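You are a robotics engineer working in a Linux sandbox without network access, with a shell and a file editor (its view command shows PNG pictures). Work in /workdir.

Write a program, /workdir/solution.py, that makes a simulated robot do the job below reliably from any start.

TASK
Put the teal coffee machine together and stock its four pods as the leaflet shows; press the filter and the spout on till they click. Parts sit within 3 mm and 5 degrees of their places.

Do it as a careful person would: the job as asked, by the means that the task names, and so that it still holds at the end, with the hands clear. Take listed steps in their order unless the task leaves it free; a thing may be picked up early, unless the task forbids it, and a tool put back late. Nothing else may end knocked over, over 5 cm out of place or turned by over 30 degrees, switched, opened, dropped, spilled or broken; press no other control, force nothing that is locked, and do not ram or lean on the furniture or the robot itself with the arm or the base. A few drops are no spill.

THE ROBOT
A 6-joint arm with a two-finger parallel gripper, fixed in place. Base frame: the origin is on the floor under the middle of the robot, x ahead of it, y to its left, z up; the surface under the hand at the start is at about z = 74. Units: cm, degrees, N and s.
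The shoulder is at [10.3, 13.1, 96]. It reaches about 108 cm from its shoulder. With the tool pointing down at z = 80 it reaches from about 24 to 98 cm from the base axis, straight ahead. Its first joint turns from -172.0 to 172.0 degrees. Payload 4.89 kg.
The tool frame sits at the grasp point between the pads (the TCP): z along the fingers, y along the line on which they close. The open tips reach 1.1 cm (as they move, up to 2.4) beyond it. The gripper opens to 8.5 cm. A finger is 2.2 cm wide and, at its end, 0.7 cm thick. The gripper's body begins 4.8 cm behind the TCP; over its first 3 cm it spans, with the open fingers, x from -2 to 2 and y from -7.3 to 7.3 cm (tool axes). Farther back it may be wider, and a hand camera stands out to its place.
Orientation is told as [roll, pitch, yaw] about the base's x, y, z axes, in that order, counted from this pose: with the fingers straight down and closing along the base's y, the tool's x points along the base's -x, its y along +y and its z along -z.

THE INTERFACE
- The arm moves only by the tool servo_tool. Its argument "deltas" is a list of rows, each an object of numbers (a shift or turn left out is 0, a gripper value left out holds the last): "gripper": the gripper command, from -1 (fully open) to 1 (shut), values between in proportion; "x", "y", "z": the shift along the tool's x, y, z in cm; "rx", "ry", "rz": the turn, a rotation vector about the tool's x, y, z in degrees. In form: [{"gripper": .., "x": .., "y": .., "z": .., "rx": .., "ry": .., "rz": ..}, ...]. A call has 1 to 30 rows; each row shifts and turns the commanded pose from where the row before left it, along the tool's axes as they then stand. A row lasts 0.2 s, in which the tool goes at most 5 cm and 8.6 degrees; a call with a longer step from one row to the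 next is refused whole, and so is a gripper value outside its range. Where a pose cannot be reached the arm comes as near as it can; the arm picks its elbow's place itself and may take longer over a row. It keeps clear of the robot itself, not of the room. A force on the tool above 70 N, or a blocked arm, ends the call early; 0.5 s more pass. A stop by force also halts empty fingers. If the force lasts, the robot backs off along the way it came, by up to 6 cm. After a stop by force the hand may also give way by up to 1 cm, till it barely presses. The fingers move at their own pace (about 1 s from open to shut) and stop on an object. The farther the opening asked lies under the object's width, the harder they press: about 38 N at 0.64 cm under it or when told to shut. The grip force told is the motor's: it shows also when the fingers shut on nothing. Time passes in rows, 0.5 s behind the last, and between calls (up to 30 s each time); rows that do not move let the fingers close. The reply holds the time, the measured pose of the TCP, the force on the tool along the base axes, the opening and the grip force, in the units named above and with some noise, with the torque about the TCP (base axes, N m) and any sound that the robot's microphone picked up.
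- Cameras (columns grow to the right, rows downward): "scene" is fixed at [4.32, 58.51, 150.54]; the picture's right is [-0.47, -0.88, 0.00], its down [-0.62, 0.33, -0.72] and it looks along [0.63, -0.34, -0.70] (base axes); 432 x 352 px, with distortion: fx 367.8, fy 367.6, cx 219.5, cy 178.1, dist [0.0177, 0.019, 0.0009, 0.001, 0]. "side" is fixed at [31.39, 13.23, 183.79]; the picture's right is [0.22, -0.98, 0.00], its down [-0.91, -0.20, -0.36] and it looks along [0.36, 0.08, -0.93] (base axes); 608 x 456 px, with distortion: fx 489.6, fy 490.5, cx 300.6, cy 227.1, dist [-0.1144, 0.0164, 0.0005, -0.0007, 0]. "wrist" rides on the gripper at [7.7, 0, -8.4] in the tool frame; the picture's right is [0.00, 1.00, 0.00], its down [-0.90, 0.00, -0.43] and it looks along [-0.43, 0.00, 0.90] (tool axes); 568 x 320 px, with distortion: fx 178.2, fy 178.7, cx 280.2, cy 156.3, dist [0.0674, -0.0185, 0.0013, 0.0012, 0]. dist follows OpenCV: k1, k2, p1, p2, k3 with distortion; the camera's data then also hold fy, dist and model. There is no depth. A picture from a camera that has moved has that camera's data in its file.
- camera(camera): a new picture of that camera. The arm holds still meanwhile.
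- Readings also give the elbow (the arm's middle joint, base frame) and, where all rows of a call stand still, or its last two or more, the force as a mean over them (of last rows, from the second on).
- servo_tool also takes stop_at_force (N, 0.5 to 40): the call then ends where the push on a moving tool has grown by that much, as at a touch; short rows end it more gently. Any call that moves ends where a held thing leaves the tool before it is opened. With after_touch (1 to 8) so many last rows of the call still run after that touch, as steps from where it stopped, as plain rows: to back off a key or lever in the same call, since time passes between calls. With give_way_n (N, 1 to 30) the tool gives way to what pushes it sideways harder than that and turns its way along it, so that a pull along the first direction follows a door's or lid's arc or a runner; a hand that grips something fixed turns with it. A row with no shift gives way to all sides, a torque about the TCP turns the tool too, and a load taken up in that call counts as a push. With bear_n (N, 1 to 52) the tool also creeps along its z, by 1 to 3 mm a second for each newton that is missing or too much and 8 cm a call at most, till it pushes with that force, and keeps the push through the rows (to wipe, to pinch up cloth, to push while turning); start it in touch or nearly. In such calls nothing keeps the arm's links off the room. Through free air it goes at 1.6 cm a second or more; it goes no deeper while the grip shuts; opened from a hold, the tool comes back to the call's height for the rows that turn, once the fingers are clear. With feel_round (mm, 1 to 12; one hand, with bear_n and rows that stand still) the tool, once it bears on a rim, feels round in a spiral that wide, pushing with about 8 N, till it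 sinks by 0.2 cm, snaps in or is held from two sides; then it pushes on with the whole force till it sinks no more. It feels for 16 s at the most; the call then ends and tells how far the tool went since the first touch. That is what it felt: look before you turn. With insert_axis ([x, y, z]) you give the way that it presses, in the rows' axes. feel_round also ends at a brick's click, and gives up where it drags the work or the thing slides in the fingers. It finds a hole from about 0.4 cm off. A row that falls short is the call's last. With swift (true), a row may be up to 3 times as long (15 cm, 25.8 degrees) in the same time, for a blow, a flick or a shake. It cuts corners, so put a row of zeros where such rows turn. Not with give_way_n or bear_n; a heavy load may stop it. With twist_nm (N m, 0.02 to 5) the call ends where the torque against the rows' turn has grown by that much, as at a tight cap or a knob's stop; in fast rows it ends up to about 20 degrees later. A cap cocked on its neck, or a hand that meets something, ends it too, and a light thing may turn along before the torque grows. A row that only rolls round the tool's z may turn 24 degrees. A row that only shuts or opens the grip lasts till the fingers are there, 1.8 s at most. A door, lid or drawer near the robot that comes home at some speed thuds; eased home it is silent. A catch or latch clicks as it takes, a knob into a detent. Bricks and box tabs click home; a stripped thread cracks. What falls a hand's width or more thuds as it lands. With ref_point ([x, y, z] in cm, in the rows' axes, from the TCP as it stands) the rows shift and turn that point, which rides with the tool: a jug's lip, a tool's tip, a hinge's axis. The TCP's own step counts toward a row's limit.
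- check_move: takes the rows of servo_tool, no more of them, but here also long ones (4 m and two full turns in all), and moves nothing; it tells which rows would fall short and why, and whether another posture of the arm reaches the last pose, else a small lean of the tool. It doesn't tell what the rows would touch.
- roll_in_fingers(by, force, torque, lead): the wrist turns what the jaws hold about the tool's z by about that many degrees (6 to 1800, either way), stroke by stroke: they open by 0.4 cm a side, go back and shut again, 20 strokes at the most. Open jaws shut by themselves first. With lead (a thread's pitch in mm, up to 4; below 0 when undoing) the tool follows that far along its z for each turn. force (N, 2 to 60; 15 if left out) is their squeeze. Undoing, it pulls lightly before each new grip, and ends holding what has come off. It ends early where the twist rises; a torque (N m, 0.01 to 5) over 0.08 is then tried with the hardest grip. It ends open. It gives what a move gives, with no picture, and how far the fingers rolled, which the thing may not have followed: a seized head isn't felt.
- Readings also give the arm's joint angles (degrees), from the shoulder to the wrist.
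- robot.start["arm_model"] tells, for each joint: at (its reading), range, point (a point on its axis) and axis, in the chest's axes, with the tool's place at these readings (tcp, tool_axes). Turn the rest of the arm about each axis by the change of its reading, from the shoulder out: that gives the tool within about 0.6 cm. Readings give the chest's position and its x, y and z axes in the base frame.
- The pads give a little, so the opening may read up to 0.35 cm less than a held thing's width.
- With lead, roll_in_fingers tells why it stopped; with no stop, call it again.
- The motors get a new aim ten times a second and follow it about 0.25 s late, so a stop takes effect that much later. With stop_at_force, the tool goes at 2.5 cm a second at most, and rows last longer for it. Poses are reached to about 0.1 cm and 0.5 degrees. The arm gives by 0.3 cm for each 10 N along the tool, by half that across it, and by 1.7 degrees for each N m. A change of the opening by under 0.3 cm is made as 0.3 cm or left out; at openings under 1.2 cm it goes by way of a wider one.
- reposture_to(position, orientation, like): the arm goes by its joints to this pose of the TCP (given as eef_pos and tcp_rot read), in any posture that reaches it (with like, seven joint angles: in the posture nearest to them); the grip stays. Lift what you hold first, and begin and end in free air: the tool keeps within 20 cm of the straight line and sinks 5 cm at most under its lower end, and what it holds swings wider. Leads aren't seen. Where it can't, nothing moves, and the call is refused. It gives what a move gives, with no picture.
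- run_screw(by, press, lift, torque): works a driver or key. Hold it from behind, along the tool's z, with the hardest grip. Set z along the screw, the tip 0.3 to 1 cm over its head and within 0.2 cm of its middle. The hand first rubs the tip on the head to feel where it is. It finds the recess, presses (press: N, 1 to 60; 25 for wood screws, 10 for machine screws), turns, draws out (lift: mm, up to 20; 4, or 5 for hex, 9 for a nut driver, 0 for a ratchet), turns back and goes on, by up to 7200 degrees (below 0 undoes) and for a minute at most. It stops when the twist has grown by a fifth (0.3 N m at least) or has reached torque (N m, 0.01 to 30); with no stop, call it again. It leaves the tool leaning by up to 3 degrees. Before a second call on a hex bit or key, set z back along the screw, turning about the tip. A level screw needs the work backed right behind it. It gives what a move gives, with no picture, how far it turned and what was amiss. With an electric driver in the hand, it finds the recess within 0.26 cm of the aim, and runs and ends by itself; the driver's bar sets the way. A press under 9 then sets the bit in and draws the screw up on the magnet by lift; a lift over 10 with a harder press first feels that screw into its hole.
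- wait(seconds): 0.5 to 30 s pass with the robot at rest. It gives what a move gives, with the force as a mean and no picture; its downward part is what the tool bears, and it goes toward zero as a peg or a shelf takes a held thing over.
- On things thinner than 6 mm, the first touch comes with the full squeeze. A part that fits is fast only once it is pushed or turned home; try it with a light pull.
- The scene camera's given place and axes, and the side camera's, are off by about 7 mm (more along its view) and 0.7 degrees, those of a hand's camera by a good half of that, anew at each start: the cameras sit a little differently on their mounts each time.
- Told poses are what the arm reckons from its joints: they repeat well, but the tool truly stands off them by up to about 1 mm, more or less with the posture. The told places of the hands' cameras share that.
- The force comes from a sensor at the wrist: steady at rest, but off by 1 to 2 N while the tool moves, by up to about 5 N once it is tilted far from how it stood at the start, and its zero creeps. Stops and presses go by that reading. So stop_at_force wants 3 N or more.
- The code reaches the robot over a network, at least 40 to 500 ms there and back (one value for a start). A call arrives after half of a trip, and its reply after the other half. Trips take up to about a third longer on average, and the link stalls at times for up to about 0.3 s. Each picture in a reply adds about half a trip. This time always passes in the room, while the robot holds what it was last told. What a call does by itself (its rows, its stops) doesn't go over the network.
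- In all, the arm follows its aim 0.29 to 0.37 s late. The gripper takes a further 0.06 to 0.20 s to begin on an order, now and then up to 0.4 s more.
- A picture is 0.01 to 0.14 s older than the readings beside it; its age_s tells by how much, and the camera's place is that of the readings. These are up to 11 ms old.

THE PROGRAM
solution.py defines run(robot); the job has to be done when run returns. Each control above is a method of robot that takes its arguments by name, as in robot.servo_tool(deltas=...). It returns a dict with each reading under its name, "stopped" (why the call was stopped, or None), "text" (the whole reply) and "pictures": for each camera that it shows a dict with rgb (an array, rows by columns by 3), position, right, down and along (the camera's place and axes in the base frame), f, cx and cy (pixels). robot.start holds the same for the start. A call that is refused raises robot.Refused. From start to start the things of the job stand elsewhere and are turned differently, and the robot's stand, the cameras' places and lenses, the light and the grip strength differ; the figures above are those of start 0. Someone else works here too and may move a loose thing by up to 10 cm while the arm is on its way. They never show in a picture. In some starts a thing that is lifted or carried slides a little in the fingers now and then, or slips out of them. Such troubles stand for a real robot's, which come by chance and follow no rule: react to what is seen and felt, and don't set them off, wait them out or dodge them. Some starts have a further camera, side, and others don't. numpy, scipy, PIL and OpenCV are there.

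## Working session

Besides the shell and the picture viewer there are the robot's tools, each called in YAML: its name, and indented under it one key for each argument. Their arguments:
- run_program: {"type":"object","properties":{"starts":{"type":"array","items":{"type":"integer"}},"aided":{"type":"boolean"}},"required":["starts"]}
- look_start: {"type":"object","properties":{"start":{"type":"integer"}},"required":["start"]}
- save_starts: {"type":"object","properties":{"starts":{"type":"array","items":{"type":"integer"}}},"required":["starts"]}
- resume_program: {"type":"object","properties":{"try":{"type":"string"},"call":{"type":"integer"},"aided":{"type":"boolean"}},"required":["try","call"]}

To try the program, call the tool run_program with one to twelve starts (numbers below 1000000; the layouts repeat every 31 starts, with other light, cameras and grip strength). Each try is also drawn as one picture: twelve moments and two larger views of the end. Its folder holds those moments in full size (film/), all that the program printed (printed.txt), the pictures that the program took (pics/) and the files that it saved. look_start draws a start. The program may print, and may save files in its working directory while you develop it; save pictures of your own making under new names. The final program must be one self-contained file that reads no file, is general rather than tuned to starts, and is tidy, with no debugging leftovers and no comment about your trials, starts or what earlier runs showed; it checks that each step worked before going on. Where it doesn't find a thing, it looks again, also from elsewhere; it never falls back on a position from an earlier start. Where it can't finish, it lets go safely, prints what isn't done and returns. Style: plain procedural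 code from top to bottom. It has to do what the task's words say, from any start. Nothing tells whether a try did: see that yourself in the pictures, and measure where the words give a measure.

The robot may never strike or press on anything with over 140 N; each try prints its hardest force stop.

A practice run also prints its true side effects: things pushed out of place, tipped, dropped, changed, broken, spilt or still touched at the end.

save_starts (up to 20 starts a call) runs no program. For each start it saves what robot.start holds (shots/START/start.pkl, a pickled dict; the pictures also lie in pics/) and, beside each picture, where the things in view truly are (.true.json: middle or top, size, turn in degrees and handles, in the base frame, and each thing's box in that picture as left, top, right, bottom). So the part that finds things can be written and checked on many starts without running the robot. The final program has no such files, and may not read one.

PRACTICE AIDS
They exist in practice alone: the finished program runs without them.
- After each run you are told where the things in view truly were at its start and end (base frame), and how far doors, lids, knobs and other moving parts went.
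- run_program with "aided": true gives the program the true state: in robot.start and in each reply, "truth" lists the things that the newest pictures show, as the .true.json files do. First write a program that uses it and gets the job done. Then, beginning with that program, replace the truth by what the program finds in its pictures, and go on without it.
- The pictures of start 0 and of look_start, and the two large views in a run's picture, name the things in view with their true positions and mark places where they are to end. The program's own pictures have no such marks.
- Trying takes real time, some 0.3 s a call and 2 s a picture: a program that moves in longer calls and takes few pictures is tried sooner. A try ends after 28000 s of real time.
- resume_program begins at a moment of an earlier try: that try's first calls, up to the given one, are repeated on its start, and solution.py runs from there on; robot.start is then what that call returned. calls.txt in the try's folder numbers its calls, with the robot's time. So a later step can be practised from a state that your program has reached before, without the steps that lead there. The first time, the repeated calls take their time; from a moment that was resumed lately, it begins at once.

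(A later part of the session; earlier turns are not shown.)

```bash
cd /workdir && cat src/60_plan.py src/70_act.py
```

```text
# ---------------------------------------------------------------- choosing a grasp

PAD = 1.1           # half the width of a finger pad


def pinches(face, across, tilts):
    """Ways to lay a pad on a face: its tip, the direction it points, and the points it covers."""
    for tilt in tilts:
        inward = turn(across, tilt) @ -Z
        sideways = np.cross(across, inward)
        aside, ahead = face @ sideways, face @ inward
        for offset in 0.6 * np.arange(-12, 13) + aside.mean():
            under = np.abs(aside - offset) < PAD - 0.25
            for depth in (0.7, 1.0, 1.4, 1.9, 2.5) if under.any() else ():
                tip = ahead[under].min() + depth
                yield offset * sideways + tip * inward, inward, face[under & (ahead < tip - 0.15)]


def skewed(tools, degrees):
    """Tool poses turned about the upright through the middle of their pads."""
    middle = tools[..., :3, 3] + tools[..., :3, 2]
    return pose(middle) @ pose(rotation=turn(Z, degrees)) @ pose(-middle) @ tools


def own_room(thing, tools, width, opening):
    """The room between the part and the open hand, where the tips will be once it shuts."""
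    balls = hand_balls(round(opening, 1))
    centres = apply(tools, balls[:, :3] + (tip_depth(width) - tip_depth(opening)) * Z)
    return gap_to(thing.blocks, np.eye(4), centres, balls[:, 3])


@lru_cache(None)
def grasps_of(name):
    """The grasps of a part, in groups of one width: tool poses in the part's frame, and costs."""
    thing, groups = MODELS[name], []
    tilts = np.arange(0 if thing.turns > 1 else -172.5, 181, 7.5)
    for rank, solid in enumerate(thing.grips):
        for across, along in [(X, Y), (Y, X)][:1 if thing.turns == ROUND else 2]:
            width = round(2 * solid.half @ across, 2)
            if width > WIDEST - 0.85:
                continue
            flat, high = solid.half @ along - solid.rounding, solid.half[2] - 0.08
            face = (solid.centre + np.linspace(-flat, flat, 1 + 2 * int(flat / 0.25))[:, None, None] * along
                    + np.linspace(-high, high, 2 + int(20 * high))[:, None] * Z).reshape(-1, 3)
            tools, costs = [], []
            for tip, inward, patch in pinches(face, across, tilts):
                middle = patch.mean(0)
                spread = length(patch - middle).mean()
                lever = length((middle - thing.balance) * [1, 1, 0.1])
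                for y in (across, -across) if spread > 0.17 else ():
                    tools.append(pose(tip - tip_depth(width) * inward + across * (solid.centre @ across),
                                      np.c_[np.cross(y, inward), y, inward]))
                    costs.append(0.6 / spread + 0.35 * lever + 2 * rank + 3 * (width > 7))
            tools = np.array(tools)
            for skew in (0, 7, -7, 14, -14, 20, -20) if name == 'tank' else (0,):
                opening = min(width + 1.8 + abs(skew) / 10, WIDEST)
                room = own_room(thing, skewed(tools, skew), width, opening)
                total = costs + 2 * (0.4 - room).clip(0) + abs(skew) / 3
                groups.append(SimpleNamespace(width=width, opening=opening, skew=skew,
                                              tools=tools[room > 0.2], costs=total[room > 0.2]))
    return groups


def posture_cost(tools):
    """How awkward the arm stands at tool poses; infinite where it can't take them."""
    joints, able = joints_for(tools)
    q = np.degrees(joints)
    cost = ((1 + tools[..., 2, 2]) * 4 + np.hypot(tools[..., 0, 2], tools[..., 1, 2])
            + (25 - q[..., 2]).clip(0) / 12 + (np.abs(q[..., 5]) - 135).clip(0) / 20
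            + (np.abs(q[..., 4] - 90) - 45).clip(0) / 15)
    return np.where(able, cost, np.inf)


def crowding(w, name, stops, opening, cost):
    """Add to cost for tight room at each of the stops; infinite where there is none."""
    gaps = np.where(np.isfinite(cost), 9.0, -9.0)
    for tools in stops:
        alive = gaps > 0.15
        gaps[alive] = np.minimum(gaps[alive], clearance(w, tools[alive], opening, ignore=[name]))
    return np.where(gaps > 0.15, cost + 2.5 * (1.2 - gaps).clip(0) ** 2, np.inf)


def plan_move(w, name, targets, rise):
    """The best grasp that takes a part from where it is to one of the targets, or None.

    The part comes down on its target from rise cm above it."""
    starts = w.where[name] @ spins(MODELS[name].turns)
    best = SimpleNamespace(cost=np.inf)
    for group in grasps_of(name):
        if group.costs.min() > best.cost:
            continue
        picks = skewed(starts @ group.tools[:, None], group.skew)
        puts = targets @ group.tools[:, None]
        pick_cost, put_cost = posture_cost(picks), posture_cost(puts)
        bound = group.costs + pick_cost.min(1) + put_cost.min(1)
        order = np.argsort(bound)
        for batch in np.array_split(order, 1 + pick_cost.size // 500 + put_cost.size // 500):
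            batch = batch[bound[batch] < best.cost]
            if not len(batch):
                break
            closing = tip_depth(group.width) - tip_depth(group.opening)
            a = crowding(w, name, [picks[batch] @ pose(k * Z) for k in (closing, -2, -4.5)],
                         group.opening, pick_cost[batch])
            if group.skew:
                turned = (picks[batch] @ inverse(group.tools[batch, None])).reshape(-1, 4, 4)
                room = room_for(w, apply(turned, MODELS[name].skin.at), 0.0, [name])
                a[room.reshape(a.shape) < 0.3] = np.inf
            b = crowding(w, name, [shifted(puts[batch], k * Z) for k in (0, rise / 2, rise, rise + 3)],
                         min(group.width + 0.8, WIDEST), put_cost[batch] + a.min(1, keepdims=True))
            total = group.costs[batch, None] + b
            i, j = np.unravel_index(total.argmin(), total.shape)
            if total[i, j] < best.cost:
                best = SimpleNamespace(cost=total[i, j], group=group, grasp=group.tools[batch[i]],
                                       pick=picks[batch[i], a[i].argmin()], target=targets[j])
    return best if np.isfinite(best.cost) else None


def bare_spots(w, name):
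    """A few spots within easy reach where a picture shows bare table with room for the part."""
    size = MODELS[name].radius
    spots = table_spots(w, 3, size + 2)
    room = room_for(w, (spots + 2 * Z)[:, None], size + 4, [name])
    cost = (np.abs(length((spots - SHOULDER)[:, :2]) - 60).clip(8) / 2 - room
            + length(spots - w.where.get(name, w.tool)[:3, 3]) / 20)
    cost[room < -2] = np.inf
    for _ in range(4):
        centre = spots[cost.argmin()]
        images, trusts = flat_pictures(w, [look_at(w, centre, 30, 85)], centre, 70, 0.3, TABLE)
        bare = has_colour(images[0], 'table') & (np.abs(edge_field(images[0])) < 0.3) & (trusts[0] > 0.5)
        clear = 0.3 * cv2.distanceTransform(np.pad(bare, 1).astype(np.uint8), cv2.DIST_L2, 5)
        x, y = (np.rint((spots - centre)[:, :2] / 0.3).astype(int) + 71).clip(0, 142).T
        good = [k for k in np.argsort(cost) if cost[k] < np.inf and clear[y[k], x[k]] > size + 1]
        if good:
            return spots[good[:12:3]]
        cost[length(spots - centre) < 9] = np.inf
    raise Trouble('no bare spot on the table was found')


def plan_stopover(w, name):
    """A move that sets the part down within easy reach, as upright as one grasp can get it."""
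    spots = bare_spots(w, name)
    for rest in resting_poses(name):
        steady = rest[2, 2] > 0.9 or apply(rest, MODELS[name].balance)[2] < 0.7 * MODELS[name].radius
        if steady and (rest[2, 2] > 0.9 or rest[2, 2] > w.where[name][2, 2] + 0.4):
            plan = plan_move(w, name, (pose(spots)[:, None] @ spins(12) @ rest).reshape(-1, 4, 4), 2)
            if plan:
                return plan
    raise Trouble(f'no grasp on the {name} can be reached')

# ---------------------------------------------------------------- handling the parts


def levelled(T):
    """A pose that is nearly upright, made quite upright."""
    return pose(T[:3, 3], swing(T[:3, 2], Z) @ T[:3, :3]) if tilt_of(T) < 3 else T


def confirm(w, name, views):
    """Refit a loose part to the views; False if the newest one doesn't show it there."""
    T = levelled(w.where[name])
    lean = 0.3 if tilt_of(T) < 1 and name != 'spout' else 2.0
    T = refine(w, views, name, T, [0.25, 0.25, 0.15, lean, lean, 2.5])
    score, pixels = likeness(w, views[-1:], name, T)
    if score > 0.3 or pixels < 20:
        w.where[name] = T
    return w.where[name] is T


def darkness(w, views, name, T):
    """How much darker than their surroundings the part's marks look at a pose."""
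    ratios = []
    for at, normal, aside in MARKS[name]:
        points = apply(T, np.array(at) + np.outer([0, -1, 1], aside))
        for view in views:
            pixels, shown = unhidden(w, view, name, T, points + 0.02 * T[:3, :3] @ normal)
            if shown.all() and unit(eye_of(w, view) - points[0]) @ T[:3, :3] @ normal > 0.3:
                mark, *beside = sample(view.image, pixels[None])[0].sum(1) + 15
                ratios.append(1 - mark / min(beside))
    return sum(ratios) / (len(ratios) + 2)


def study(w, name):
    """Look at a part from its sides and ends, to tell how it leans and which end is which."""
    thing, T = MODELS[name], w.where[name]
    centre = apply(T, thing.centre)
    lengthwise = Y if name == 'spout' else Z
    along = unit(T[:3, :3] @ lengthwise * [1, 1, 0] + 1e-3)
    views = []
    for bearing in (90, -90, 0, 180) if name == 'spout' else (0, 180):
        side = turn(Z, bearing) @ along * np.cos(np.radians(40)) + Z * np.sin(np.radians(40))
        views.append(look_at(w, centre, 17, 40, side=side, ignore=[name]))
    if name == 'spout':
        fits = [refine(w, views, name, nudged(T, np.r_[0, 0, 0, roll * T[:3, 1]], thing.blocks[0].centre),
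                       [0.4, 0.4, 0.4, 8, 8, 4]) for roll in (0, -20, 20, -45, 45)]
        T = max(fits, key=lambda fit: likeness(w, views, name, fit)[0])
    other = T @ nudged(np.eye(4), np.r_[0, 0, 0, 180 * np.cross(X, lengthwise)], thing.centre)
    w.where[name] = max(T, other, key=lambda fit: darkness(w, views, name, fit))
    return views


def locate(w, name):
    """Look at a part afresh, and for it if it isn't where it was.  Returns views that show it."""
    views = None
    if name in w.where:
        thing = MODELS[name]
        w.hint[name] = apply(w.where[name], thing.centre)
        views = [look_at(w, w.hint[name], 17 + thing.radius, 72, ignore=[name])]
        review(w, views[0], [name])
        if not confirm(w, name, views):
            del w.where[name]
    if name not in w.where:
        views = search(w, name, w.hint[name])
        if not views:
            raise Trouble(f'the {name} was not found')
    if name == 'spout' or name == 'float' and tilt_of(w.where[name]) > 45:
        views = study(w, name)
    return views


def fit_held(w, view, spread):
    """The held part's pose in the tool's frame as a view shows it, and how well it matches."""
    name, T = w.held.name, view.tool @ w.held.pose
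    T = refine(w, [view], name, T, spread, view.tool[:3, :3], apply(inverse(w.held.pose), Z))
    return inverse(view.tool) @ T, likeness(w, [view], name, T)[0]


def check_hold(w, view):
    """Follow the held part if it has slid in the fingers."""
    kept = fit_held(w, view, [0.03, 0.03, 0.03, 0.2, 0.2, 0.2])
    slid = fit_held(w, view, [0.4, 0.03, 0.5, 0.2, 5, 0.2])
    w.held.pose = slid[0] if slid[1] > kept[1] + 0.06 else kept[0]
    view.load = {w.held.name: view.tool @ w.held.pose}


def pick_up(w, name, plan, views):
    """Close the fingers on a part, after a last look at it from just short of the grasp."""
    group, relative = plan.group, inverse(w.where[name]) @ plan.pick
    set_opening(w, group.opening)
    if not travel(w, plan.pick @ pose(-4.5 * Z)):
        raise Trouble(f'there is no way to the {name}')
    if not confirm(w, name, views + [look(w)]):
        raise Trouble(f'the {name} is no longer where it was')
    goal = w.where[name] @ relative
    for back, stride in ((3.5, 0.5), (0, 0.4)):
        slide(w, goal @ pose(-back * Z), stride, stop_at_force=7, settle=0 if back else 1)
        if length(w.tool[:3, 3] - apply(goal, -back * Z)) > 0.4:
            raise Trouble(f'the fingers met something on their way to the {name}')
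    set_opening(w, 0)
    if not -0.6 < w.width - group.width < 0.45 + abs(group.skew) / 12:
        set_opening(w, group.opening)
        raise Trouble(f'the fingers did not close on the {name}')
    del w.where[name]
    half_turned = skewed(goal, -group.skew / 2) @ inverse(plan.grasp)
    w.held = SimpleNamespace(name=name, width=w.width, pose=inverse(w.tool) @ half_turned)
    view, skew = look(w), abs(group.skew)
    T = refine(w, [view], name, half_turned, [0.12 + skew / 100] * 2 + [0.08, 0.4, 0.4, 0.7 + skew / 2],
               pivot=apply(plan.grasp, Z))
    w.held.pose = inverse(w.tool) @ T


def rise(w, height):
    """Lift the hand by about that much, by the way with the most room."""
    ways = [way_up(w.aim, direction)[:int(height / 0.6) + 1] for direction in (Z, -w.aim[:3, 2])]
    tools = max(ways, key=lambda way: len(way) * clearance(w, way, w.width, load_points(w)).clip(-1, 1).mean()
                + len(way) + (way is ways[0]))
    servo(w, tools[1:] if len(tools) > 1 else tools)


def let_go(w):
    """Open the fingers a little and draw them clear."""
    name, width = w.held.name, w.held.width
    T, w.held = w.tool @ w.held.pose, None
    set_opening(w, width + 1.0)
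    w.where[name], w.aim = T, w.tool
    rise(w, 5)


def set_down(w, target):
    """Stand the held part on the table."""
    def tool_at(height):
        return shifted(target @ inverse(w.held.pose), height * Z)

    floor, w.floor = w.floor, TABLE
    arrived = travel(w, tool_at(2.5))
    w.floor = floor
    if not arrived:
        raise Trouble('there is no way to the bare spot')
    check_hold(w, look(w))
    slide(w, tool_at(0.9), 0.3, stop_at_force=5, settle=0) and slide(w, tool_at(-0.8), 0.1, stop_at_force=4)
    let_go(w)


def follow_machine(w, views):
    """Refit the machine to the views; if the newest shows it gone, find it and return False."""
    T = refine(w, views, 'machine', w.where['machine'], [0.15, 0.15, 0.08, 0.1, 0.1, 0.4])
    score, pixels = likeness(w, views[-1:], 'machine', T)
    if score > 0.25 or pixels < 100:
        note_place(w, 'machine', T)
        return True
    if not search(w, 'machine', T[:3, 3]):
        raise Trouble('the machine was not found')
    return False


def height_over(w, seat):
    """How far the held part is above a seat."""
    return (w.tool @ w.held.pose)[2, 3] - seat[2, 3]


def put_in(w, name, place):
    """Bring the held part over its place on the machine and lower it in by feel."""
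    step = STEPS[name]

    def tool_at(height):
        return shifted(w.where['machine'] @ place @ inverse(w.held.pose), height * Z)

    for _ in range(3):
        for height in (max(19 - place[2, 3], step.depth + 5), step.depth + 1.2):
            if not travel(w, tool_at(height)):
                raise Trouble(f'there is no way to the place of the {name}')
            view = look(w)
            check_hold(w, view)
            if not follow_machine(w, [view]):
                break
        else:
            break
    if clearance(w, tool_at(0)[None], w.width)[0] < 0:
        raise Trouble(f'the {name} no longer sits in the fingers as planned')
    lower_in(w, step, w.where['machine'] @ place)
    let_go(w)


def lower_in(w, step, seat):
    """Lower the held part till it touches; where that is short of its seat, work it in."""
    def tool_at(height):
        return shifted(seat @ inverse(w.held.pose), height * Z)

    slide(w, tool_at(step.depth + 0.6), 0.3)
    for height, stride in ((step.depth - 0.8, 0.1), (1.5, 0.35), (-0.5, 0.1)):
        if height < height_over(w, seat) and not slide(w, tool_at(height), stride, stop_at_force=5, settle=0):
            break
    down = (w.tool[:3, :3].T @ -Z).tolist()
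    if height_over(w, seat) > 0.15:
        slide(w, tool_at(-0.9), 0.1, stop_at_force=25 if step.click else 12, settle=0)
    if height_over(w, seat) > 0.2:
        servo(w, [w.aim] * 3, bear_n=25 if step.click else 10, feel_round=4, insert_axis=down)


def sits_right(w, name, place):
    """Whether a new picture shows the part in its place."""
    view = look(w)
    follow_machine(w, [view])
    seat = w.where['machine'] @ place
    T = refine(w, [view], name, seat, [0.2, 0.2, 0.1, 1.5, 1.5, 2])
    return likeness(w, [view], name, T)[0] > 0.15


def install(w, name):
    """One go at a part: to its place if a single grasp allows it, else to a stopover."""
    step = STEPS[name]
    views = locate(w, name)
    plan = plan_move(w, name, w.where['machine'] @ step.place @ spins(MODELS[name].turns), step.depth + 1.2)
    if plan is None or plan.cost > 9:
        plan = plan_stopover(w, name)
        pick_up(w, name, plan, views)
        rise(w, 3)
        set_down(w, plan.target)
        return
    place = inverse(w.where['machine']) @ plan.target
    pick_up(w, name, plan, views)
    rise(w, 3)
    put_in(w, name, place)
    if sits_right(w, name, place):
        w.seated[name] = place
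        note_place(w, 'machine', w.where['machine'])


def run(robot):
    w = SimpleNamespace(robot=robot, held=None, where={}, seated={}, hint={},
                        floor=TABLE + 27, mount_doubt=0.5)
    note_reply(w, robot.start)
    w.aim = w.tool
    picture = robot.start['pictures']['wrist']
    axes = Rotation.from_matrix(np.transpose([picture[key] for key in ('right', 'down', 'along')]))
    w.mount = inverse(w.tool) @ pose(picture['position'], axes.as_matrix())
    survey(w)
    for name in STEPS:
        for _ in range(4):
            try:
                install(w, name)
            except Trouble as trouble:
                print(f'{name}: {trouble}')
                if w.held:
                    return
                rise(w, 5)
            if name in w.seated:
                break
        else:
            break
    rise(w, 12)
```

```bash
cd /workdir && for s in 24 55 86; do echo "#### $s"; cat runs/011_start$s/log.txt | cut -c1-260; done
```

```text
#### 24
[30]   search filter [ 62.76 -11.46  78.29] {}
[115]   search -> filter True [ 56.32 -54.79  74.03] tilt 0.0 [  0.61 885.15]
[115] survey {'machine': 'err [-0.04  0.01 -0.03] yaw -0.3', 'leaflet': '', 'box lid': 'err [0.03 0.01 0.04] yaw 0.4'}
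[115] ===== drip tray clock 321.3 real 287
[117]   confirm True [  0.58 568.75] moved [ 0.    0.03 -0.01] z 74.11 err [-0.02  0.01 -0.29] yaw -0.1
[117]   plan cost 2.1 width 5.8 skew 0 tcp [ 0.   -1.52  3.46] pick tilt 8 put tilt 8
[121]   confirm True [  0.57 647.06] moved [ 0.07 -0.03  0.16] z 74.27 err [ 0.05 -0.01 -0.13] yaw -0.2
[125]   picked w 5.81 held-plan [-0.13  0.03  0.03 -0.21 -0.36  0.34] err [ 0.11 -0.11 -0.13] yaw -0.4
[128]   hold [ 0.   -0.01 -0.    0.03 -0.11  0.01] [  0.53 599.58] w 5.81 err [ 0.05 -0.18 -0.11] yaw -0.2
[128]   machine True [ 0.02  0.01  0.03 -0.02 -0.   -0.1 ] [   0.7  2325.64] err [-0.06 -0.01 -0.  ] yaw -0.4
[130]   hold [ 0.01 -0.   -0.01  0.01 -0.07  0.03] [  0.45 600.19] w 5.81 err [-0.02 -0.15 -0.12] yaw -0.2
[130]   machine True [-0.06 -0.02 -0.   -0.06  0.02  0.06] [   0.67 2045.31] err [-0.01  0.   -0.  ] yaw -0.4
[133]     3 stop_at=5 F [0.8, -0.5, 0.6] M [0.03, 0.08, -0.01] w 5.81 at [ 0.03  0.11 -0.09] | stopped in row 3: FORCE
[133]   let go at [ 0.03  0.11 -0.09] tilt 0.6 F [0.8, -0.5, 0.6]
[136]   machine True [ 0.02  0.02 -0.02 -0.03  0.04  0.06] [   0.69 2582.87] err [-0.03 -0.02 -0.02] yaw -0.3
[136]   sits True TRUE off seat [ 0.   -0.07  0.01]
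[136] ===== float clock 370.4 real 339
[138]   confirm True [ 0.67 63.44] moved [ 0.03  0.01 -0.02] z 73.94 err [ 0.03  0.02 -0.06]
[138]   plan cost 3.6 width 1.6 skew 0 tcp [ 0.   -0.9   3.66] pick tilt 7 put tilt 7
[141]   confirm True [ 0.61 79.61] moved [0.02 0.   0.01] z 73.95 err [ 0.05  0.02 -0.05]
[145] PRINT float: the fingers did not close on the float
[146] ===== float clock 392.3 real 355
[148]   confirm False [ 0.02 63.61] moved [0. 0. 0.] z 73.95 err [ 4.45 -5.68 -0.05]
[148]   search float [47.75 23.42 75.35] {}
[154]   search -> float True [43.29 29.1  74.1 ] tilt 0.0 [  0.82 144.88]
[154]   plan cost 3.2 width 1.6 skew 0 tcp [ 0.   -0.9   3.66] pick tilt 7 put tilt 7
[158]   confirm True [ 0.84 79.44] moved [-0.02  0.   -0.08] z 74.01 err [-0.03  0.01  0.01]
[162]   picked w 1.56 held-plan [-0.    0.01 -0.05 -0.16  0.05 -0.09] err [-0.03  0.03  0.  ]
[165]   hold [-0.    0.   -0.   -0.   -0.01 -0.  ] [ 0.51 33.46] w 1.56 err [0.07 0.02 0.01]
[165]   machine True [ 0.06 -0.02 -0.02 -0.01 -0.03  0.05] [   0.69 2410.97] err [-0.09 -0.   -0.04] yaw -0.3
[167]   hold [-0.01  0.   -0.   -0.   -0.01 -0.  ] [ 0.28 33.47] w 1.56 err [ 0.01 -0.    0.04]
[167]   machine True [-0.1  -0.    0.05  0.05  0.07  0.03] [   0.66 2523.8 ] err [0.   0.01 0.01] yaw -0.2
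[170]     17 stop_at=5 F [0.5, 0.5, -0.3] M [-0.09, 0.06, -0.01] w 1.56 at [-0.05  0.03  0.07] | stopped in row 15: FORCE
[170]   let go at [-0.05  0.03  0.07] tilt 0.2 F [0.5, 0.5, -0.3]
[173]   machine True [ 0.02 -0.01 -0.01  0.01  0.01 -0.  ] [   0.68 2642.84] err [-0.02  0.02  0.01] yaw -0.2
[173]   sits True TRUE off seat [-0.09  0.06  0.1 ]
[173] ===== cup grid clock 447.4 real 420
[175]   confirm True [  0.72 985.68] moved [ 0.08  0.03 -0.09] z 74.28 err [ 0.04  0.02 -0.07] yaw 0.0
[175]   plan cost 2.5 width 5.76 skew 0 tcp [ 0.   -0.24  2.97] pick tilt 8 put tilt 8
[178]   confirm True [   0.62 1219.31] moved [-0.02  0.02  0.12] z 74.39 err [0.02 0.04 0.04] yaw -0.1
[182]   picked w 5.81 held-plan [ 0.02  0.02 -0.02 -0.23 -0.23  0.15] err [0.06 0.02 0.01] yaw -0.2
[185]   hold [-0.    0.    0.01 -0.05  0.05  0.05] [   0.68 1319.8 ] w 5.81 err [-0.01 -0.05 -0.05] yaw -0.5
[185]   machine True [ 0.05  0.04 -0.02 -0.04 -0.12 -0.03] [   0.68 2607.46] err [-0.05 -0.02 -0.01] yaw -0.3
[187]   hold [-0.01  0.    0.01  0.01  0.03 -0.07] [   0.59 1322.69] w 5.81 err [ 0.06 -0.05 -0.05] yaw -0.4
[187]   machine True [-0.06 -0.02 -0.01  0.02  0.03 -0.02] [   0.68 2293.24] err [ 0.01 -0.   -0.03] yaw -0.3
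[190]     13 stop_at=5 F [-0.1, 0.1, 1.1] M [-0.08, -0.06, 0.0] w 5.81 at [-0.03 -0.02 -0.  ] | stopped in row 11: FORCE
[190]   let go at [-0.03 -0.02 -0.  ] tilt 0.1 F [-0.1, 0.1, 1.1]
[193]   machine True [ 0.03 -0.01  0.01 -0.01 -0.01 -0.04] [   0.68 2748.34] err [-0.02 -0.   -0.02] yaw -0.3
[193]   sits True TRUE off seat [ 0.01 -0.05 -0.05]
[194] END ['drip tray', 'float', 'cup grid'] real 467 cpu 28
#### 55
[30] survey {'machine': 'err [-0.03 -0.01 -0.02] yaw -0.4', 'leaflet': '', 'round lid': 'err [ 0.    0.02 -0.06]'}
[30] ===== jug clock 73.9 real 86
[32]   confirm True [  0.7  350.57] moved [ 0.03 -0.03  0.11] z 74.45 err [0.06 0.03 0.1 ]
[32]   plan cost 1.1 width 5.8 skew 0 tcp [ 0.   -0.6   6.88] pick tilt 0 put tilt 0
[35]   confirm True [  0.66 441.76] moved [-0.06 -0.03 -0.13] z 74.32 err [ 0.01  0.   -0.03]
[39]   picked w 5.75 held-plan [ 0.01  0.03  0.17 -0.05  0.    0.06] err [ 0.04  0.02 -0.1 ]
[42]   hold [ 0.    0.    0.02 -0.02 -0.14  0.  ] [  0.58 401.76] w 5.75 err [ 0.08 -0.08 -0.13]
[42]   machine True [ 0.01  0.01  0.02 -0.04 -0.02  0.07] [   0.71 1938.78] err [-0.04 -0.03 -0.  ] yaw -0.3
[44]   hold [ 0.07 -0.   -0.21  0.08 -0.68  0.  ] [  0.69 400.78] w 5.75 err [-0.01 -0.04  0.06]
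[44]   machine True [-0.   -0.02 -0.02 -0.04  0.09 -0.01] [   0.71 2331.54] err [-0.05 -0.01 -0.02] yaw -0.3
[46]     14 stop_at=5 F [-0.5, -0.8, 0.8] M [0.09, -0.09, 0.0] w 5.75 at [-0.06  0.    0.06] | stopped in row 14: FORCE
[46]   let go at [-0.06  0.    0.06] tilt 0.3 F [-0.5, -0.8, 0.8]
[49]   machine True [-0.01  0.01  0.01 -0.01  0.01 -0.  ] [   0.68 2708.62] err [-0.04 -0.02 -0.  ] yaw -0.3
[49]   sits True TRUE off seat [-0.01 -0.02 -0.05]
[49] ===== whisk clock 120.9 real 139
[51]   confirm True [  0.56 171.5 ] moved [ 0.03  0.03 -0.02] z 74.42 err [ 0.01 -0.01  0.02]
[51]   plan cost 3.9 width 1.3 skew 0 tcp [0.   0.   7.57] pick tilt 0 put tilt 0
[55]   confirm False [  0.   192.71] moved [0. 0. 0.] z 74.42 err [-3.99 -4.11  0.02]
[55] PRINT whisk: the whisk is no longer where it was
[56] ===== whisk clock 140.9 real 153
[58]   confirm False [  0.01 172.23] moved [0. 0. 0.] z 74.42 err [-3.99 -4.11  0.02]
[58]   search whisk [62.91 20.69 77.52] {}
[64]   search -> whisk True [66.89 24.73 74.47] tilt 0.0 [  0.57 472.29]
[64]   plan cost 3.9 width 1.3 skew 0 tcp [0.   0.   7.57] pick tilt 0 put tilt 0
[68]   confirm True [  0.58 192.92] moved [-0.    0.02  0.04] z 74.51 err [-0.01 -0.05  0.11]
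[72]   picked w 1.27 held-plan [-0.01 -0.03  0.06 -0.13 -0.22 -0.12] err [-0.04  0.03  0.1 ]
[75]   hold [ 0.02  0.01  0.01 -0.03  0.09 -0.  ] [  0.45 180.12] w 1.27 err [-0.04 -0.01  0.14]
[75]   machine True [ 0.01  0.01 -0.   -0.02  0.07 -0.14] [   0.71 2391.7 ] err [-0.06 -0.04 -0.01] yaw -0.4
[77]   hold [ 0.02 -0.01  0.01  0.04  0.1  -0.  ] [  0.47 182.22] w 1.27 err [ 0.06 -0.06  0.07]
[77]   machine True [-0.03  0.   -0.02 -0.09  0.06 -0.06] [   0.69 2642.95] err [-0.04 -0.05 -0.03] yaw -0.5
[81]     20 stop_at=5 F [-0.4, -0.6, 1.0] M [0.07, -0.06, 0.01] w 1.27 at [0.01 0.01 0.25] | stopped in row 14: FORCE
[82]     12 stop_at=12 F [-0.2, -0.8, 1.3] M [0.09, -0.08, 0.01] w 1.27 at [-0.05  0.01  0.23] | stopped in row 8: FORCE
[83]     5 bear_n=10 feel_ro=4 F [-0.5, -1.7, 9.7] M [0.17, 0.05, 0.04] w 1.27 at [-0.03 -0.01  0.02] | the tool went since the first touch: [0.0, 0.0, -0.2]
[83]   let go at [-0.03 -0.01  0.02] tilt 0.3 F [-0.5, -1.7, 9.7]
[86]   machine True [ 0.04 -0.01  0.01  0.02 -0.02  0.08] [   0.65 2743.66] err [-0.07 -0.04 -0.02] yaw -0.4
[86]   sits True TRUE off seat [-0.02 -0.03  0.11]
[86] ===== round lid clock 226.7 real 240
[88]   confirm True [  0.75 219.45] moved [ 0.01 -0.03 -0.03] z 74.3 err [ 0.01 -0.01 -0.1 ]
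[88]   plan cost 3.0 width 1.78 skew 0 tcp [0.   0.   3.76] pick tilt 0 put tilt 0
[92]   confirm True [  0.73 248.01] moved [ 0.01  0.01 -0.01] z 74.29 err [ 0.02 -0.01 -0.11]
[96]   picked w 1.75 held-plan [-0.03  0.02 -0.02  0.2   0.06  0.15] err [ 0.05 -0.02 -0.1 ]
[99]   hold [-0.01  0.    0.   -0.01  0.01  0.  ] [  0.64 196.47] w 1.75 err [ 0.06  0.01 -0.09]
[99]   machine True [ 0.01  0.01  0.   -0.   -0.12 -0.03] [   0.66 2219.35] err [-0.07 -0.05 -0.02] yaw -0.5
[101]   hold [ 0.    0.    0.01 -0.01  0.01  0.  ] [  0.47 196.45] w 1.75 err [ 0.06  0.04 -0.14]
[101]   machine True [-0.04 -0.04 -0.04  0.09  0.06 -0.03] [   0.62 2306.95] err [-0.03  0.   -0.06] yaw -0.5
[103]     15 stop_at=5 F [-0.2, -0.7, 1.1] M [0.09, -0.03, 0.01] w 1.75 at [-0.06  0.03 -0.03] | stopped in row 15: FORCE
[103]   let go at [-0.06  0.03 -0.03] tilt 0.3 F [-0.2, -0.7, 1.1]
[106]   machine True [ 0.06  0.02 -0.01 -0.01 -0.05  0.02] [   0.64 2517.57] err [-0.08 -0.01 -0.07] yaw -0.5
[106]   sits True TRUE off seat [-0.13 -0.01  0.07]
[107] END ['jug', 'whisk', 'round lid'] real 296 cpu 17
#### 86
[31] survey {'machine': 'err [-0.    0.07 -0.05] yaw -0.3', 'leaflet': '', 'round lid': 'err [ 0.04  0.11 -0.09]'}
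[31] ===== tank clock 65.8 real 82
[33]   confirm True [  0.49 548.64] moved [-0.07  0.02  0.03] z 74.36 err [ 0.09  0.03 -0.04] yaw 0.6
[33]   plan cost 0.9 width 5.8 skew 0 tcp [ 0.    0.   13.38] pick tilt 0 put tilt 0
[36]   confirm True [  0.42 652.59] moved [-0.01  0.04  0.03] z 74.39 err [ 0.11  0.06 -0.01] yaw 0.6
[40]   picked w 5.84 held-plan [-0.02  0.05 -0.02  0.32  0.01  0.65] err [ 0.11  0.06 -0.  ] yaw 0.2
[43]   hold [-0.02 -0.01  0.02  0.09 -0.01 -0.06] [  0.56 541.  ] w 5.84 err [ 0.03  0.03 -0.03] yaw 0.2
[43]   machine True [ 0.01 -0.03  0.01 -0.06 -0.02  0.02] [   0.61 2818.8 ] err [-0.01  0.09 -0.03] yaw -0.3
[45]   hold [ 0.01  0.01 -0.    0.01 -0.03  0.08] [  0.59 540.78] w 5.84 err [0.07 0.06 0.04] yaw 0.1
[45]   machine True [ 0.    0.01  0.04 -0.05 -0.03 -0.01] [   0.54 3148.42] err [-0.01  0.08  0.  ] yaw -0.3
[47]     14 stop_at=5 F [0.5, 0.4, 0.2] M [0.03, 0.12, 0.02] w 5.84 at [ 0.03 -0.02 -0.01] | stopped in row 14: FORCE
[47]   let go at [ 0.03 -0.02 -0.01] tilt 0.3 F [0.5, 0.4, 0.2]
[50]   machine True [-0.03 -0.02  0.   -0.06 -0.03 -0.01] [   0.59 3123.94] err [0.03 0.09 0.  ] yaw -0.3
[50]   sits True TRUE off seat [0.1  0.08 0.01]
[50] ===== filter clock 103.8 real 123
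[52]   confirm True [  0.77 154.2 ] moved [ 0.05  0.   -0.01] z 73.98 
[52]   plan cost 1.4 width 1.4 skew 0 tcp [ 0.    0.   12.57] pick tilt 0 put tilt 0
[55]   confirm True [  0.64 189.31] moved [-0.01  0.    0.02] z 74.01 
[59]   picked w 1.4 held-plan [-0.08  0.03 -0.04  0.21 -0.03 -0.08] 
[63]   hold [ 0.    0.01  0.   -0.02  0.04 -0.  ] [  0.83 149.48] w 1.4 
[63]   machine True [ 0.03  0.11 -0.06  0.04  0.08 -0.14] [   0.58 2219.36] err [-0.01 -0.02 -0.05] yaw -0.4
[65]   hold [-0.    0.   -0.    0.    0.02 -0.  ] [  0.79 149.53] w 1.4 
[65]   machine True [-0.01 -0.04  0.01  0.03  0.07  0.02] [   0.56 2235.4 ] err [-0.01  0.03 -0.05] yaw -0.4
[70]     18 stop_at=5 F [0.3, 0.3, 0.2] M [-0.05, 0.01, 0.02] w 1.4 at [-0.07 -0.02  0.28] | stopped in row 12: FORCE
[71]     12 stop_at=25 F [-4.4, 2.5, 24.3] M [0.06, 0.16, 0.03] w 1.4 at [-0.14 -0.02  0.17] | heard: snap
[71]   let go at [-0.14 -0.02  0.17] tilt 0.2 F [-4.4, 2.5, 24.3]
[74]   machine True [-0.04 -0.02  0.01  0.1   0.03  0.17] [   0.51 2372.38] err [ 0.02  0.07 -0.03] yaw -0.2
[74]   sits True TRUE off seat 
[74] ===== tank lid clock 156.2 real 171
[76]   confirm True [  0.73 321.51] moved [-0.05 -0.04 -0.05] z 74.36 err [ 0.04 -0.05 -0.09] yaw -0.0
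[76]   plan cost 1.2 width 1.38 skew 0 tcp [0.   0.   3.97] pick tilt 0 put tilt 0
[79]   confirm True [  0.63 314.38] moved [ 0.    0.   -0.02] z 74.33 err [ 0.05 -0.04 -0.12] yaw -0.1
[83]   picked w 1.4 held-plan [-0.13  0.02  0.07 -0.23  0.29 -0.09] err [ 0.02  0.01 -0.11] yaw -0.0
[86]   hold [-0.02 -0.   -0.    0.01  0.01 -0.03] [  0.46 256.17] w 1.4 err [ 0.05  0.06 -0.08] yaw -0.2
[86]   machine True [-0.03 -0.    0.05  0.01  0.03 -0.1 ] [   0.65 1766.59] err [0.04 0.07 0.02] yaw -0.3
[88]   hold [-0.   -0.01  0.01  0.02  0.04 -0.01] [  0.46 256.1 ] w 1.4 err [ 0.06  0.04 -0.1 ] yaw -0.2
[88]   machine True [0.03 0.02 0.   0.03 0.03 0.02] [   0.65 1916.19] err [0.   0.05 0.02] yaw -0.3
[91]     3 stop_at=5 F [0.7, 0.1, -0.1] M [-0.02, 0.1, 0.01] w 1.4 at [-0.01 -0.03 -0.12] | stopped in row 3: FORCE
[91]   let go at [-0.01 -0.03 -0.12] tilt 0.2 F [0.7, 0.1, -0.1]
[94]   machine True [-0.03 -0.04 -0.   -0.01  0.06 -0.01] [   0.65 1844.59] err [0.03 0.09 0.02] yaw -0.3
[94]   sits True TRUE off seat [ 0.07  0.1  -0.07]
[95] END ['tank', 'filter', 'tank lid'] real 213 cpu 14
```

```bash
cd /workdir && for s in 117 148; do echo "#### $s"; cat runs/011_start$s/log.txt | cut -c1-260; done
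```

```text
#### 117
[30]   search filter [ 62.55 -11.66  77.73] {}
[102]   search -> filter True [ 56.28 -54.74  74.04] tilt 0.0 [  0.45 483.76]
[102] survey {'machine': 'err [-0.07 -0.   -0.02] yaw -0.4', 'leaflet': '', 'spout': ''}
[102] ===== brew unit clock 277.6 real 243
[104]   confirm True [  0.73 428.53] moved [ 0.  -0.1 -0.2] z 74.23 err [ 0.02 -0.03 -0.17] yaw -0.1
[104]   plan cost 1.7 width 1.4 skew 0 tcp [ 0.   -0.    8.27] pick tilt 0 put tilt 0
[107]   confirm True [  0.79 417.56] moved [0.03 0.02 0.01] z 74.24 err [ 0.05 -0.01 -0.16] yaw -0.4
[111]   picked w 1.4 held-plan [-0.11  0.02  0.03 -0.09  0.01  0.03] err [ 0.08 -0.01 -0.14] yaw -0.4
[114]   hold [ 0.02  0.01 -0.   -0.03  0.02  0.01] [  0.61 343.55] w 1.4 err [ 0.01 -0.13 -0.17] yaw -0.0
[114]   machine True [-0.05 -0.03 -0.03 -0.09 -0.02  0.12] [   0.57 2537.71] err [-0.02  0.02 -0.05] yaw -0.3
[116]   hold [ 0.01  0.   -0.01 -0.01  0.04  0.02] [  0.61 343.83] w 1.4 err [ 0.08 -0.11 -0.08] yaw -0.1
[116]   machine True [ 0.   -0.    0.01 -0.1  -0.02  0.03] [   0.54 2695.07] err [-0.02  0.   -0.04] yaw -0.2
[120]     21 stop_at=5 F [1.2, -0.7, -2.3] M [0.1, 0.0, -0.03] w 1.4 at [0.07 0.06 0.44] | stopped in row 15: FORCE
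[121]     14 stop_at=12 F [0.7, -0.6, -0.3] M [0.03, 0.02, -0.02] w 1.4 at [0.06 0.13 0.42] | stopped in row 7: FORCE
[122]     5 bear_n=10 feel_ro=4 F [-0.6, -1.8, -0.5] M [0.1, 0.0, -0.07] w 1.4 at [-0.04 -0.02  0.42] | the tool went since the first touch: [0.15, 0.12, 0.0] stopped in row 5: it sank and bears again, or is held from two sides
[122]   let go at [-0.04 -0.02  0.42] tilt 0.3 F [-0.6, -1.8, -0.5]
[125]   machine True [ 0.01  0.01 -0.01 -0.05 -0.05 -0.13] [   0.55 2828.97] err [-0.02 -0.01 -0.05] yaw -0.4
[125]   sits True TRUE off seat [-0.04 -0.07  0.54]
[125] ===== hood clock 331.9 real 303
[127]   confirm True [  0.66 365.99] moved [ 0.   -0.02 -0.12] z 74.31 err [ 0.03 -0.01 -0.04] yaw -0.1
[127]   plan cost 1.3 width 1.38 skew 0 tcp [0.   0.   6.77] pick tilt 0 put tilt 0
[130]   confirm True [  0.7  372.24] moved [-0.01  0.02  0.02] z 74.33 err [ 0.02  0.02 -0.02] yaw -0.3
[134]   picked w 1.4 held-plan [-0.05  0.02 -0.01 -0.05  0.15 -0.12] err [ 0.02 -0.04  0.02] yaw -0.2
[137]   hold [-0.    0.01  0.   -0.02  0.   -0.  ] [  0.69 334.6 ] w 1.4 err [-0.    0.02 -0.04] yaw -0.3
[137]   machine True [ 0.04 -0.   -0.01 -0.02  0.   -0.05] [   0.56 2280.64] err [-0.06 -0.01 -0.06] yaw -0.4
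[139]   hold [-0.01  0.    0.   -0.   -0.04  0.02] [  0.67 334.49] w 1.4 err [ 0.06 -0.07 -0.03] yaw -0.3
[139]   machine True [-0.    0.    0.01 -0.03  0.    0.02] [   0.55 2366.12] err [-0.06 -0.02 -0.05] yaw -0.4
[143]     20 stop_at=5 F [-0.4, -0.5, -0.9] M [0.1, -0.1, -0.01] w 1.4 at [-0.03  0.06 -0.  ] | stopped in row 18: FORCE
[143]   let go at [-0.03  0.06 -0.  ] tilt 0.1 F [-0.4, -0.5, -0.9]
[146]   machine True [-0.01 -0.01  0.   -0.02  0.02 -0.02] [   0.57 2306.35] err [-0.05 -0.01 -0.05] yaw -0.4
[146]   sits True TRUE off seat [0.04 0.02 0.  ]
[146] ===== spout clock 379.0 real 351
[148]   confirm True [  0.71 192.05] moved [-0.    0.04 -0.19] z 76.01 
[158]   study [   0.6  1175.35] dark 0.19 up [ 0.01  0.    1.   76.01] turned 10.0
[158]   plan cost 1.1 width 3.6 skew 0 tcp [0.   0.   3.64] pick tilt 0 put tilt 0
[161]   confirm True [  0.7  251.89] moved [ 0.01  0.02 -0.  ] z 76.01 
[165]   picked w 3.6 held-plan [-0.14  0.03  0.03  0.27 -0.1   0.  ] 
[168]   hold [ 0.01  0.01  0.01 -0.    0.05  0.03] [  0.61 195.91] w 3.6 
[168]   machine True [ 0.02 -0.02 -0.02  0.    0.02 -0.02] [   0.62 2307.21] err [-0.07  0.01 -0.07] yaw -0.4
[170]   hold [-0.    0.01 -0.   -0.    0.    0.02] [  0.49 195.93] w 3.6 
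[170]   machine True [-0.02  0.02 -0.01  0.02  0.04  0.03] [   0.61 2512.95] err [-0.06 -0.02 -0.08] yaw -0.4
[172]     14 stop_at=5 F [0.7, 0.2, -0.6] M [0.0, -0.09, 0.03] w 3.6 at [-0.02  0.04  1.26] | stopped in row 11: FORCE
[173]     22 stop_at=25 F [-0.7, 2.3, 19.3] M [-0.08, -0.1, 0.04] w 3.6 at [-0.06 -0.02 -0.02] | heard: snap
[173]   let go at [-0.06 -0.02 -0.02] tilt 0.5 F [-0.7, 2.3, 19.3]
[176]   machine True [-0.03 -0.    0.05 -0.02  0.05  0.15] [   0.62 2441.7 ] err [-0.04 -0.02 -0.04] yaw -0.3
[176]   sits True TRUE off seat 
[177] END ['brew unit', 'hood', 'spout'] real 438 cpu 27
#### 148
[30] survey {'machine': 'err [-0.06  0.01 -0.02] yaw -0.3', 'leaflet': '', 'box lid': 'err [-0.01  0.04  0.03] yaw 0.3'}
[30] ===== pod box clock 62.1 real 75
[32]   confirm True [  0.59 478.2 ] moved [-0.03  0.03 -0.04] z 74.06 err [-0.1   0.07 -0.34] yaw 0.0
[32]   plan cost 0.9 width 5.6 skew 0 tcp [0.   0.   7.42] pick tilt 0 put tilt 0
[35]   confirm True [  0.56 587.94] moved [ 0.03 -0.02  0.03] z 74.09 err [-0.08  0.05 -0.31] yaw 0.1
[39]   picked w 5.6 held-plan [-0.06  0.04  0.1   0.2  -0.79 -0.16] err [ 0.02  0.05 -0.34] yaw 0.2
[42]   hold [-0.07 -0.   -0.28  0.05  1.06 -0.  ] [  0.35 472.62] w 5.6 err [ 0.01 -0.04 -0.06] yaw 0.6
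[42]   machine True [ 0.01  0.    0.02 -0.08  0.11  0.14] [   0.68 2797.52] err [-0.09 -0.01 -0.  ] yaw -0.2
[44]   hold [ 0.01 -0.01 -0.02 -0.04 -0.06  0.01] [  0.36 468.97] w 5.6 err [-0.01 -0.1  -0.03] yaw 0.6
[44]   machine True [-0.04  0.02 -0.02 -0.03 -0.06 -0.1 ] [   0.6  2035.81] err [-0.04 -0.03 -0.02] yaw -0.2
[46]     15 stop_at=5 F [0.6, 0.0, 1.2] M [0.01, 0.0, 0.06] w 5.6 at [ 0.08 -0.   -0.02] | stopped in row 15: FORCE
[46]   let go at [ 0.08 -0.   -0.02] tilt 0.1 F [0.6, 0.0, 1.2]
[49]   machine True [-0.01 -0.    0.   -0.02  0.04 -0.01] [   0.61 2383.43] err [-0.03 -0.03 -0.02] yaw -0.3
[49]   sits True TRUE off seat [ 0.04 -0.08  0.02]
[49] ===== box lid clock 106.9 real 124
[51]   confirm True [  0.72 303.13] moved [ 0.03 -0.05 -0.13] z 74.26 err [ 0.01 -0.02 -0.09] yaw 0.1
[51]   plan cost 1.2 width 1.38 skew 0 tcp [0.   0.   3.97] pick tilt 0 put tilt 0
[54]   confirm True [  0.74 294.15] moved [0.03 0.03 0.02] z 74.28 err [ 0.04  0.01 -0.07] yaw -0.0
[58]   picked w 1.4 held-plan [-0.1   0.01  0.08 -0.03 -0.08  0.14] err [ 0.09  0.03 -0.08] yaw 0.1
[61]   hold [ 0.03 -0.01  0.    0.01  0.04 -0.01] [  0.64 232.74] w 1.4 err [-0.   -0.09 -0.08] yaw -0.0
[61]   machine True [ 0.04 -0.01  0.04 -0.05  0.12  0.06] [   0.69 2794.47] err [-0.09 -0.03  0.02] yaw -0.2
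[63]   hold [ 0.01 -0.01 -0.    0.02 -0.   -0.03] [  0.71 232.79] w 1.4 err [-0.01 -0.11 -0.13] yaw 0.0
[63]   machine True [-0.02  0.01 -0.02 -0.01  0.04 -0.04] [   0.64 2466.81] err [-0.08 -0.04  0.  ] yaw -0.2
[66]     4 stop_at=5 F [-0.1, 0.1, 1.3] M [-0.03, -0.05, -0.01] w 1.4 at [ 0.06 -0.03 -0.13] | stopped in row 4: FORCE
[66]   let go at [ 0.06 -0.03 -0.13] tilt 0.2 F [-0.1, 0.1, 1.3]
[69]   machine True [-0.02 -0.01  0.   -0.01  0.06  0.03] [   0.68 2633.59] err [-0.07 -0.03  0.01] yaw -0.2
[69]   sits True TRUE off seat [ 0.1  -0.07 -0.08]
[69] ===== red pod clock 143.3 real 158
[71]   confirm True [  0.46 171.42] moved [ 0.01 -0.06 -0.01] z 73.87 
[71]   plan cost 2.5 width 2.7 skew 0 tcp [ 0.  -0.6  3.7] pick tilt 0 put tilt 0
[75]   confirm True [  0.57 182.98] moved [ 0.02 -0.    0.01] z 73.88 
[79]   picked w 2.67 held-plan [-0.04  0.   -0.02 -0.1  -0.06 -0.03] 
[83]   hold [ 0.    0.    0.01 -0.   -0.01  0.  ] [  0.65 153.34] w 2.67 
[83]   machine True [ 0.03  0.04  0.    0.03 -0.05  0.15] [   0.69 2663.09] err [-0.09 -0.06  0.01] yaw -0.1
[85]   hold [ 0.01  0.01  0.   -0.01  0.02  0.  ] [  0.51 150.43] w 2.67 
[85]   machine True [-0.03 -0.04 -0.04  0.08 -0.09 -0.11] [   0.58 2025.02] err [-0.05 -0.01 -0.03] yaw -0.2
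[88]     4 stop_at=5 F [0.0, 0.2, 1.5] M [-0.05, -0.01, 0.0] w 2.67 at [-0.02 -0.03 -0.12] | stopped in row 4: FORCE
[88]   let go at [-0.02 -0.03 -0.12] tilt 0.1 F [0.0, 0.2, 1.5]
[91]   machine True [-0.02 -0.   -0.   -0.01 -0.07 -0.02] [   0.63 2463.89] err [-0.02 -0.01 -0.03] yaw -0.2
[91]   sits True TRUE off seat 
[91] ===== green pod clock 188.2 real 197
[93]   confirm True [  0.74 170.54] moved [-0.03 -0.05 -0.03] z 74.22 err [-0.01 -0.04 -0.19]
[93]   plan cost 2.0 width 2.7 skew 0 tcp [0.  0.6 3.7] pick tilt 0 put tilt 0
[96]   confirm False [  0.03 175.89] moved [0. 0. 0.] z 74.22 err [-2.81 -1.14 -0.19]
[96] PRINT green pod: the green pod is no longer where it was
[97] ===== green pod clock 203.1 real 210
[99]   confirm False [  0.02 171.85] moved [0. 0. 0.] z 74.22 err [-2.81 -1.14 -0.19]
[99]   search green pod [ 52.69 -49.14  75.61] {}
[105]   search -> green pod True [ 55.51 -47.99  74.3 ] tilt 0.0 [  0.74 383.39]
[105]   plan cost 1.9 width 2.7 skew 0 tcp [0.  0.6 3.7] pick tilt 0 put tilt 0
[109]   confirm True [  0.67 175.92] moved [ 0.01 -0.03  0.05] z 74.35 err [ 0.01 -0.02 -0.06]
[113]   picked w 2.65 held-plan [-0.04  0.02  0.16  0.13  0.18  0.03] err [ 0.07 -0.06 -0.08]
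[116]   hold [-0.    0.    0.   -0.   -0.01 -0.  ] [ 0.62 98.98] w 2.65 err [ 0.05 -0.01 -0.12]
[116]   machine True [ 0.05  0.01 -0.   -0.01  0.01 -0.18] [   0.69 1788.26] err [-0.07 -0.03 -0.03] yaw -0.4
[118]   hold [ 0.    0.    0.01 -0.    0.01 -0.  ] [ 0.39 98.95] w 2.65 err [ 0.   -0.03 -0.12]
[118]   machine True [-0.01 -0.    0.02 -0.02  0.02  0.27] [   0.64 1737.98] err [-0.06 -0.03 -0.01] yaw -0.1
[121]     4 stop_at=5 F [0.0, -0.7, 1.7] M [0.02, -0.12, 0.0] w 2.6 at [-0.02  0.   -0.1 ] | stopped in row 4: FORCE
[121]   let go at [-0.02  0.   -0.1 ] tilt 0.1 F [0.0, -0.7, 1.7]
[124]   machine True [ 0.    0.01  0.03 -0.01  0.03 -0.08] [   0.7 1959.5] err [-0.07 -0.04  0.02] yaw -0.2
[124]   sits True TRUE off seat [ 0.07  0.02 -0.03]
[125] END ['pod box', 'box lid', 'red pod', 'green pod'] real 271 cpu 17
```

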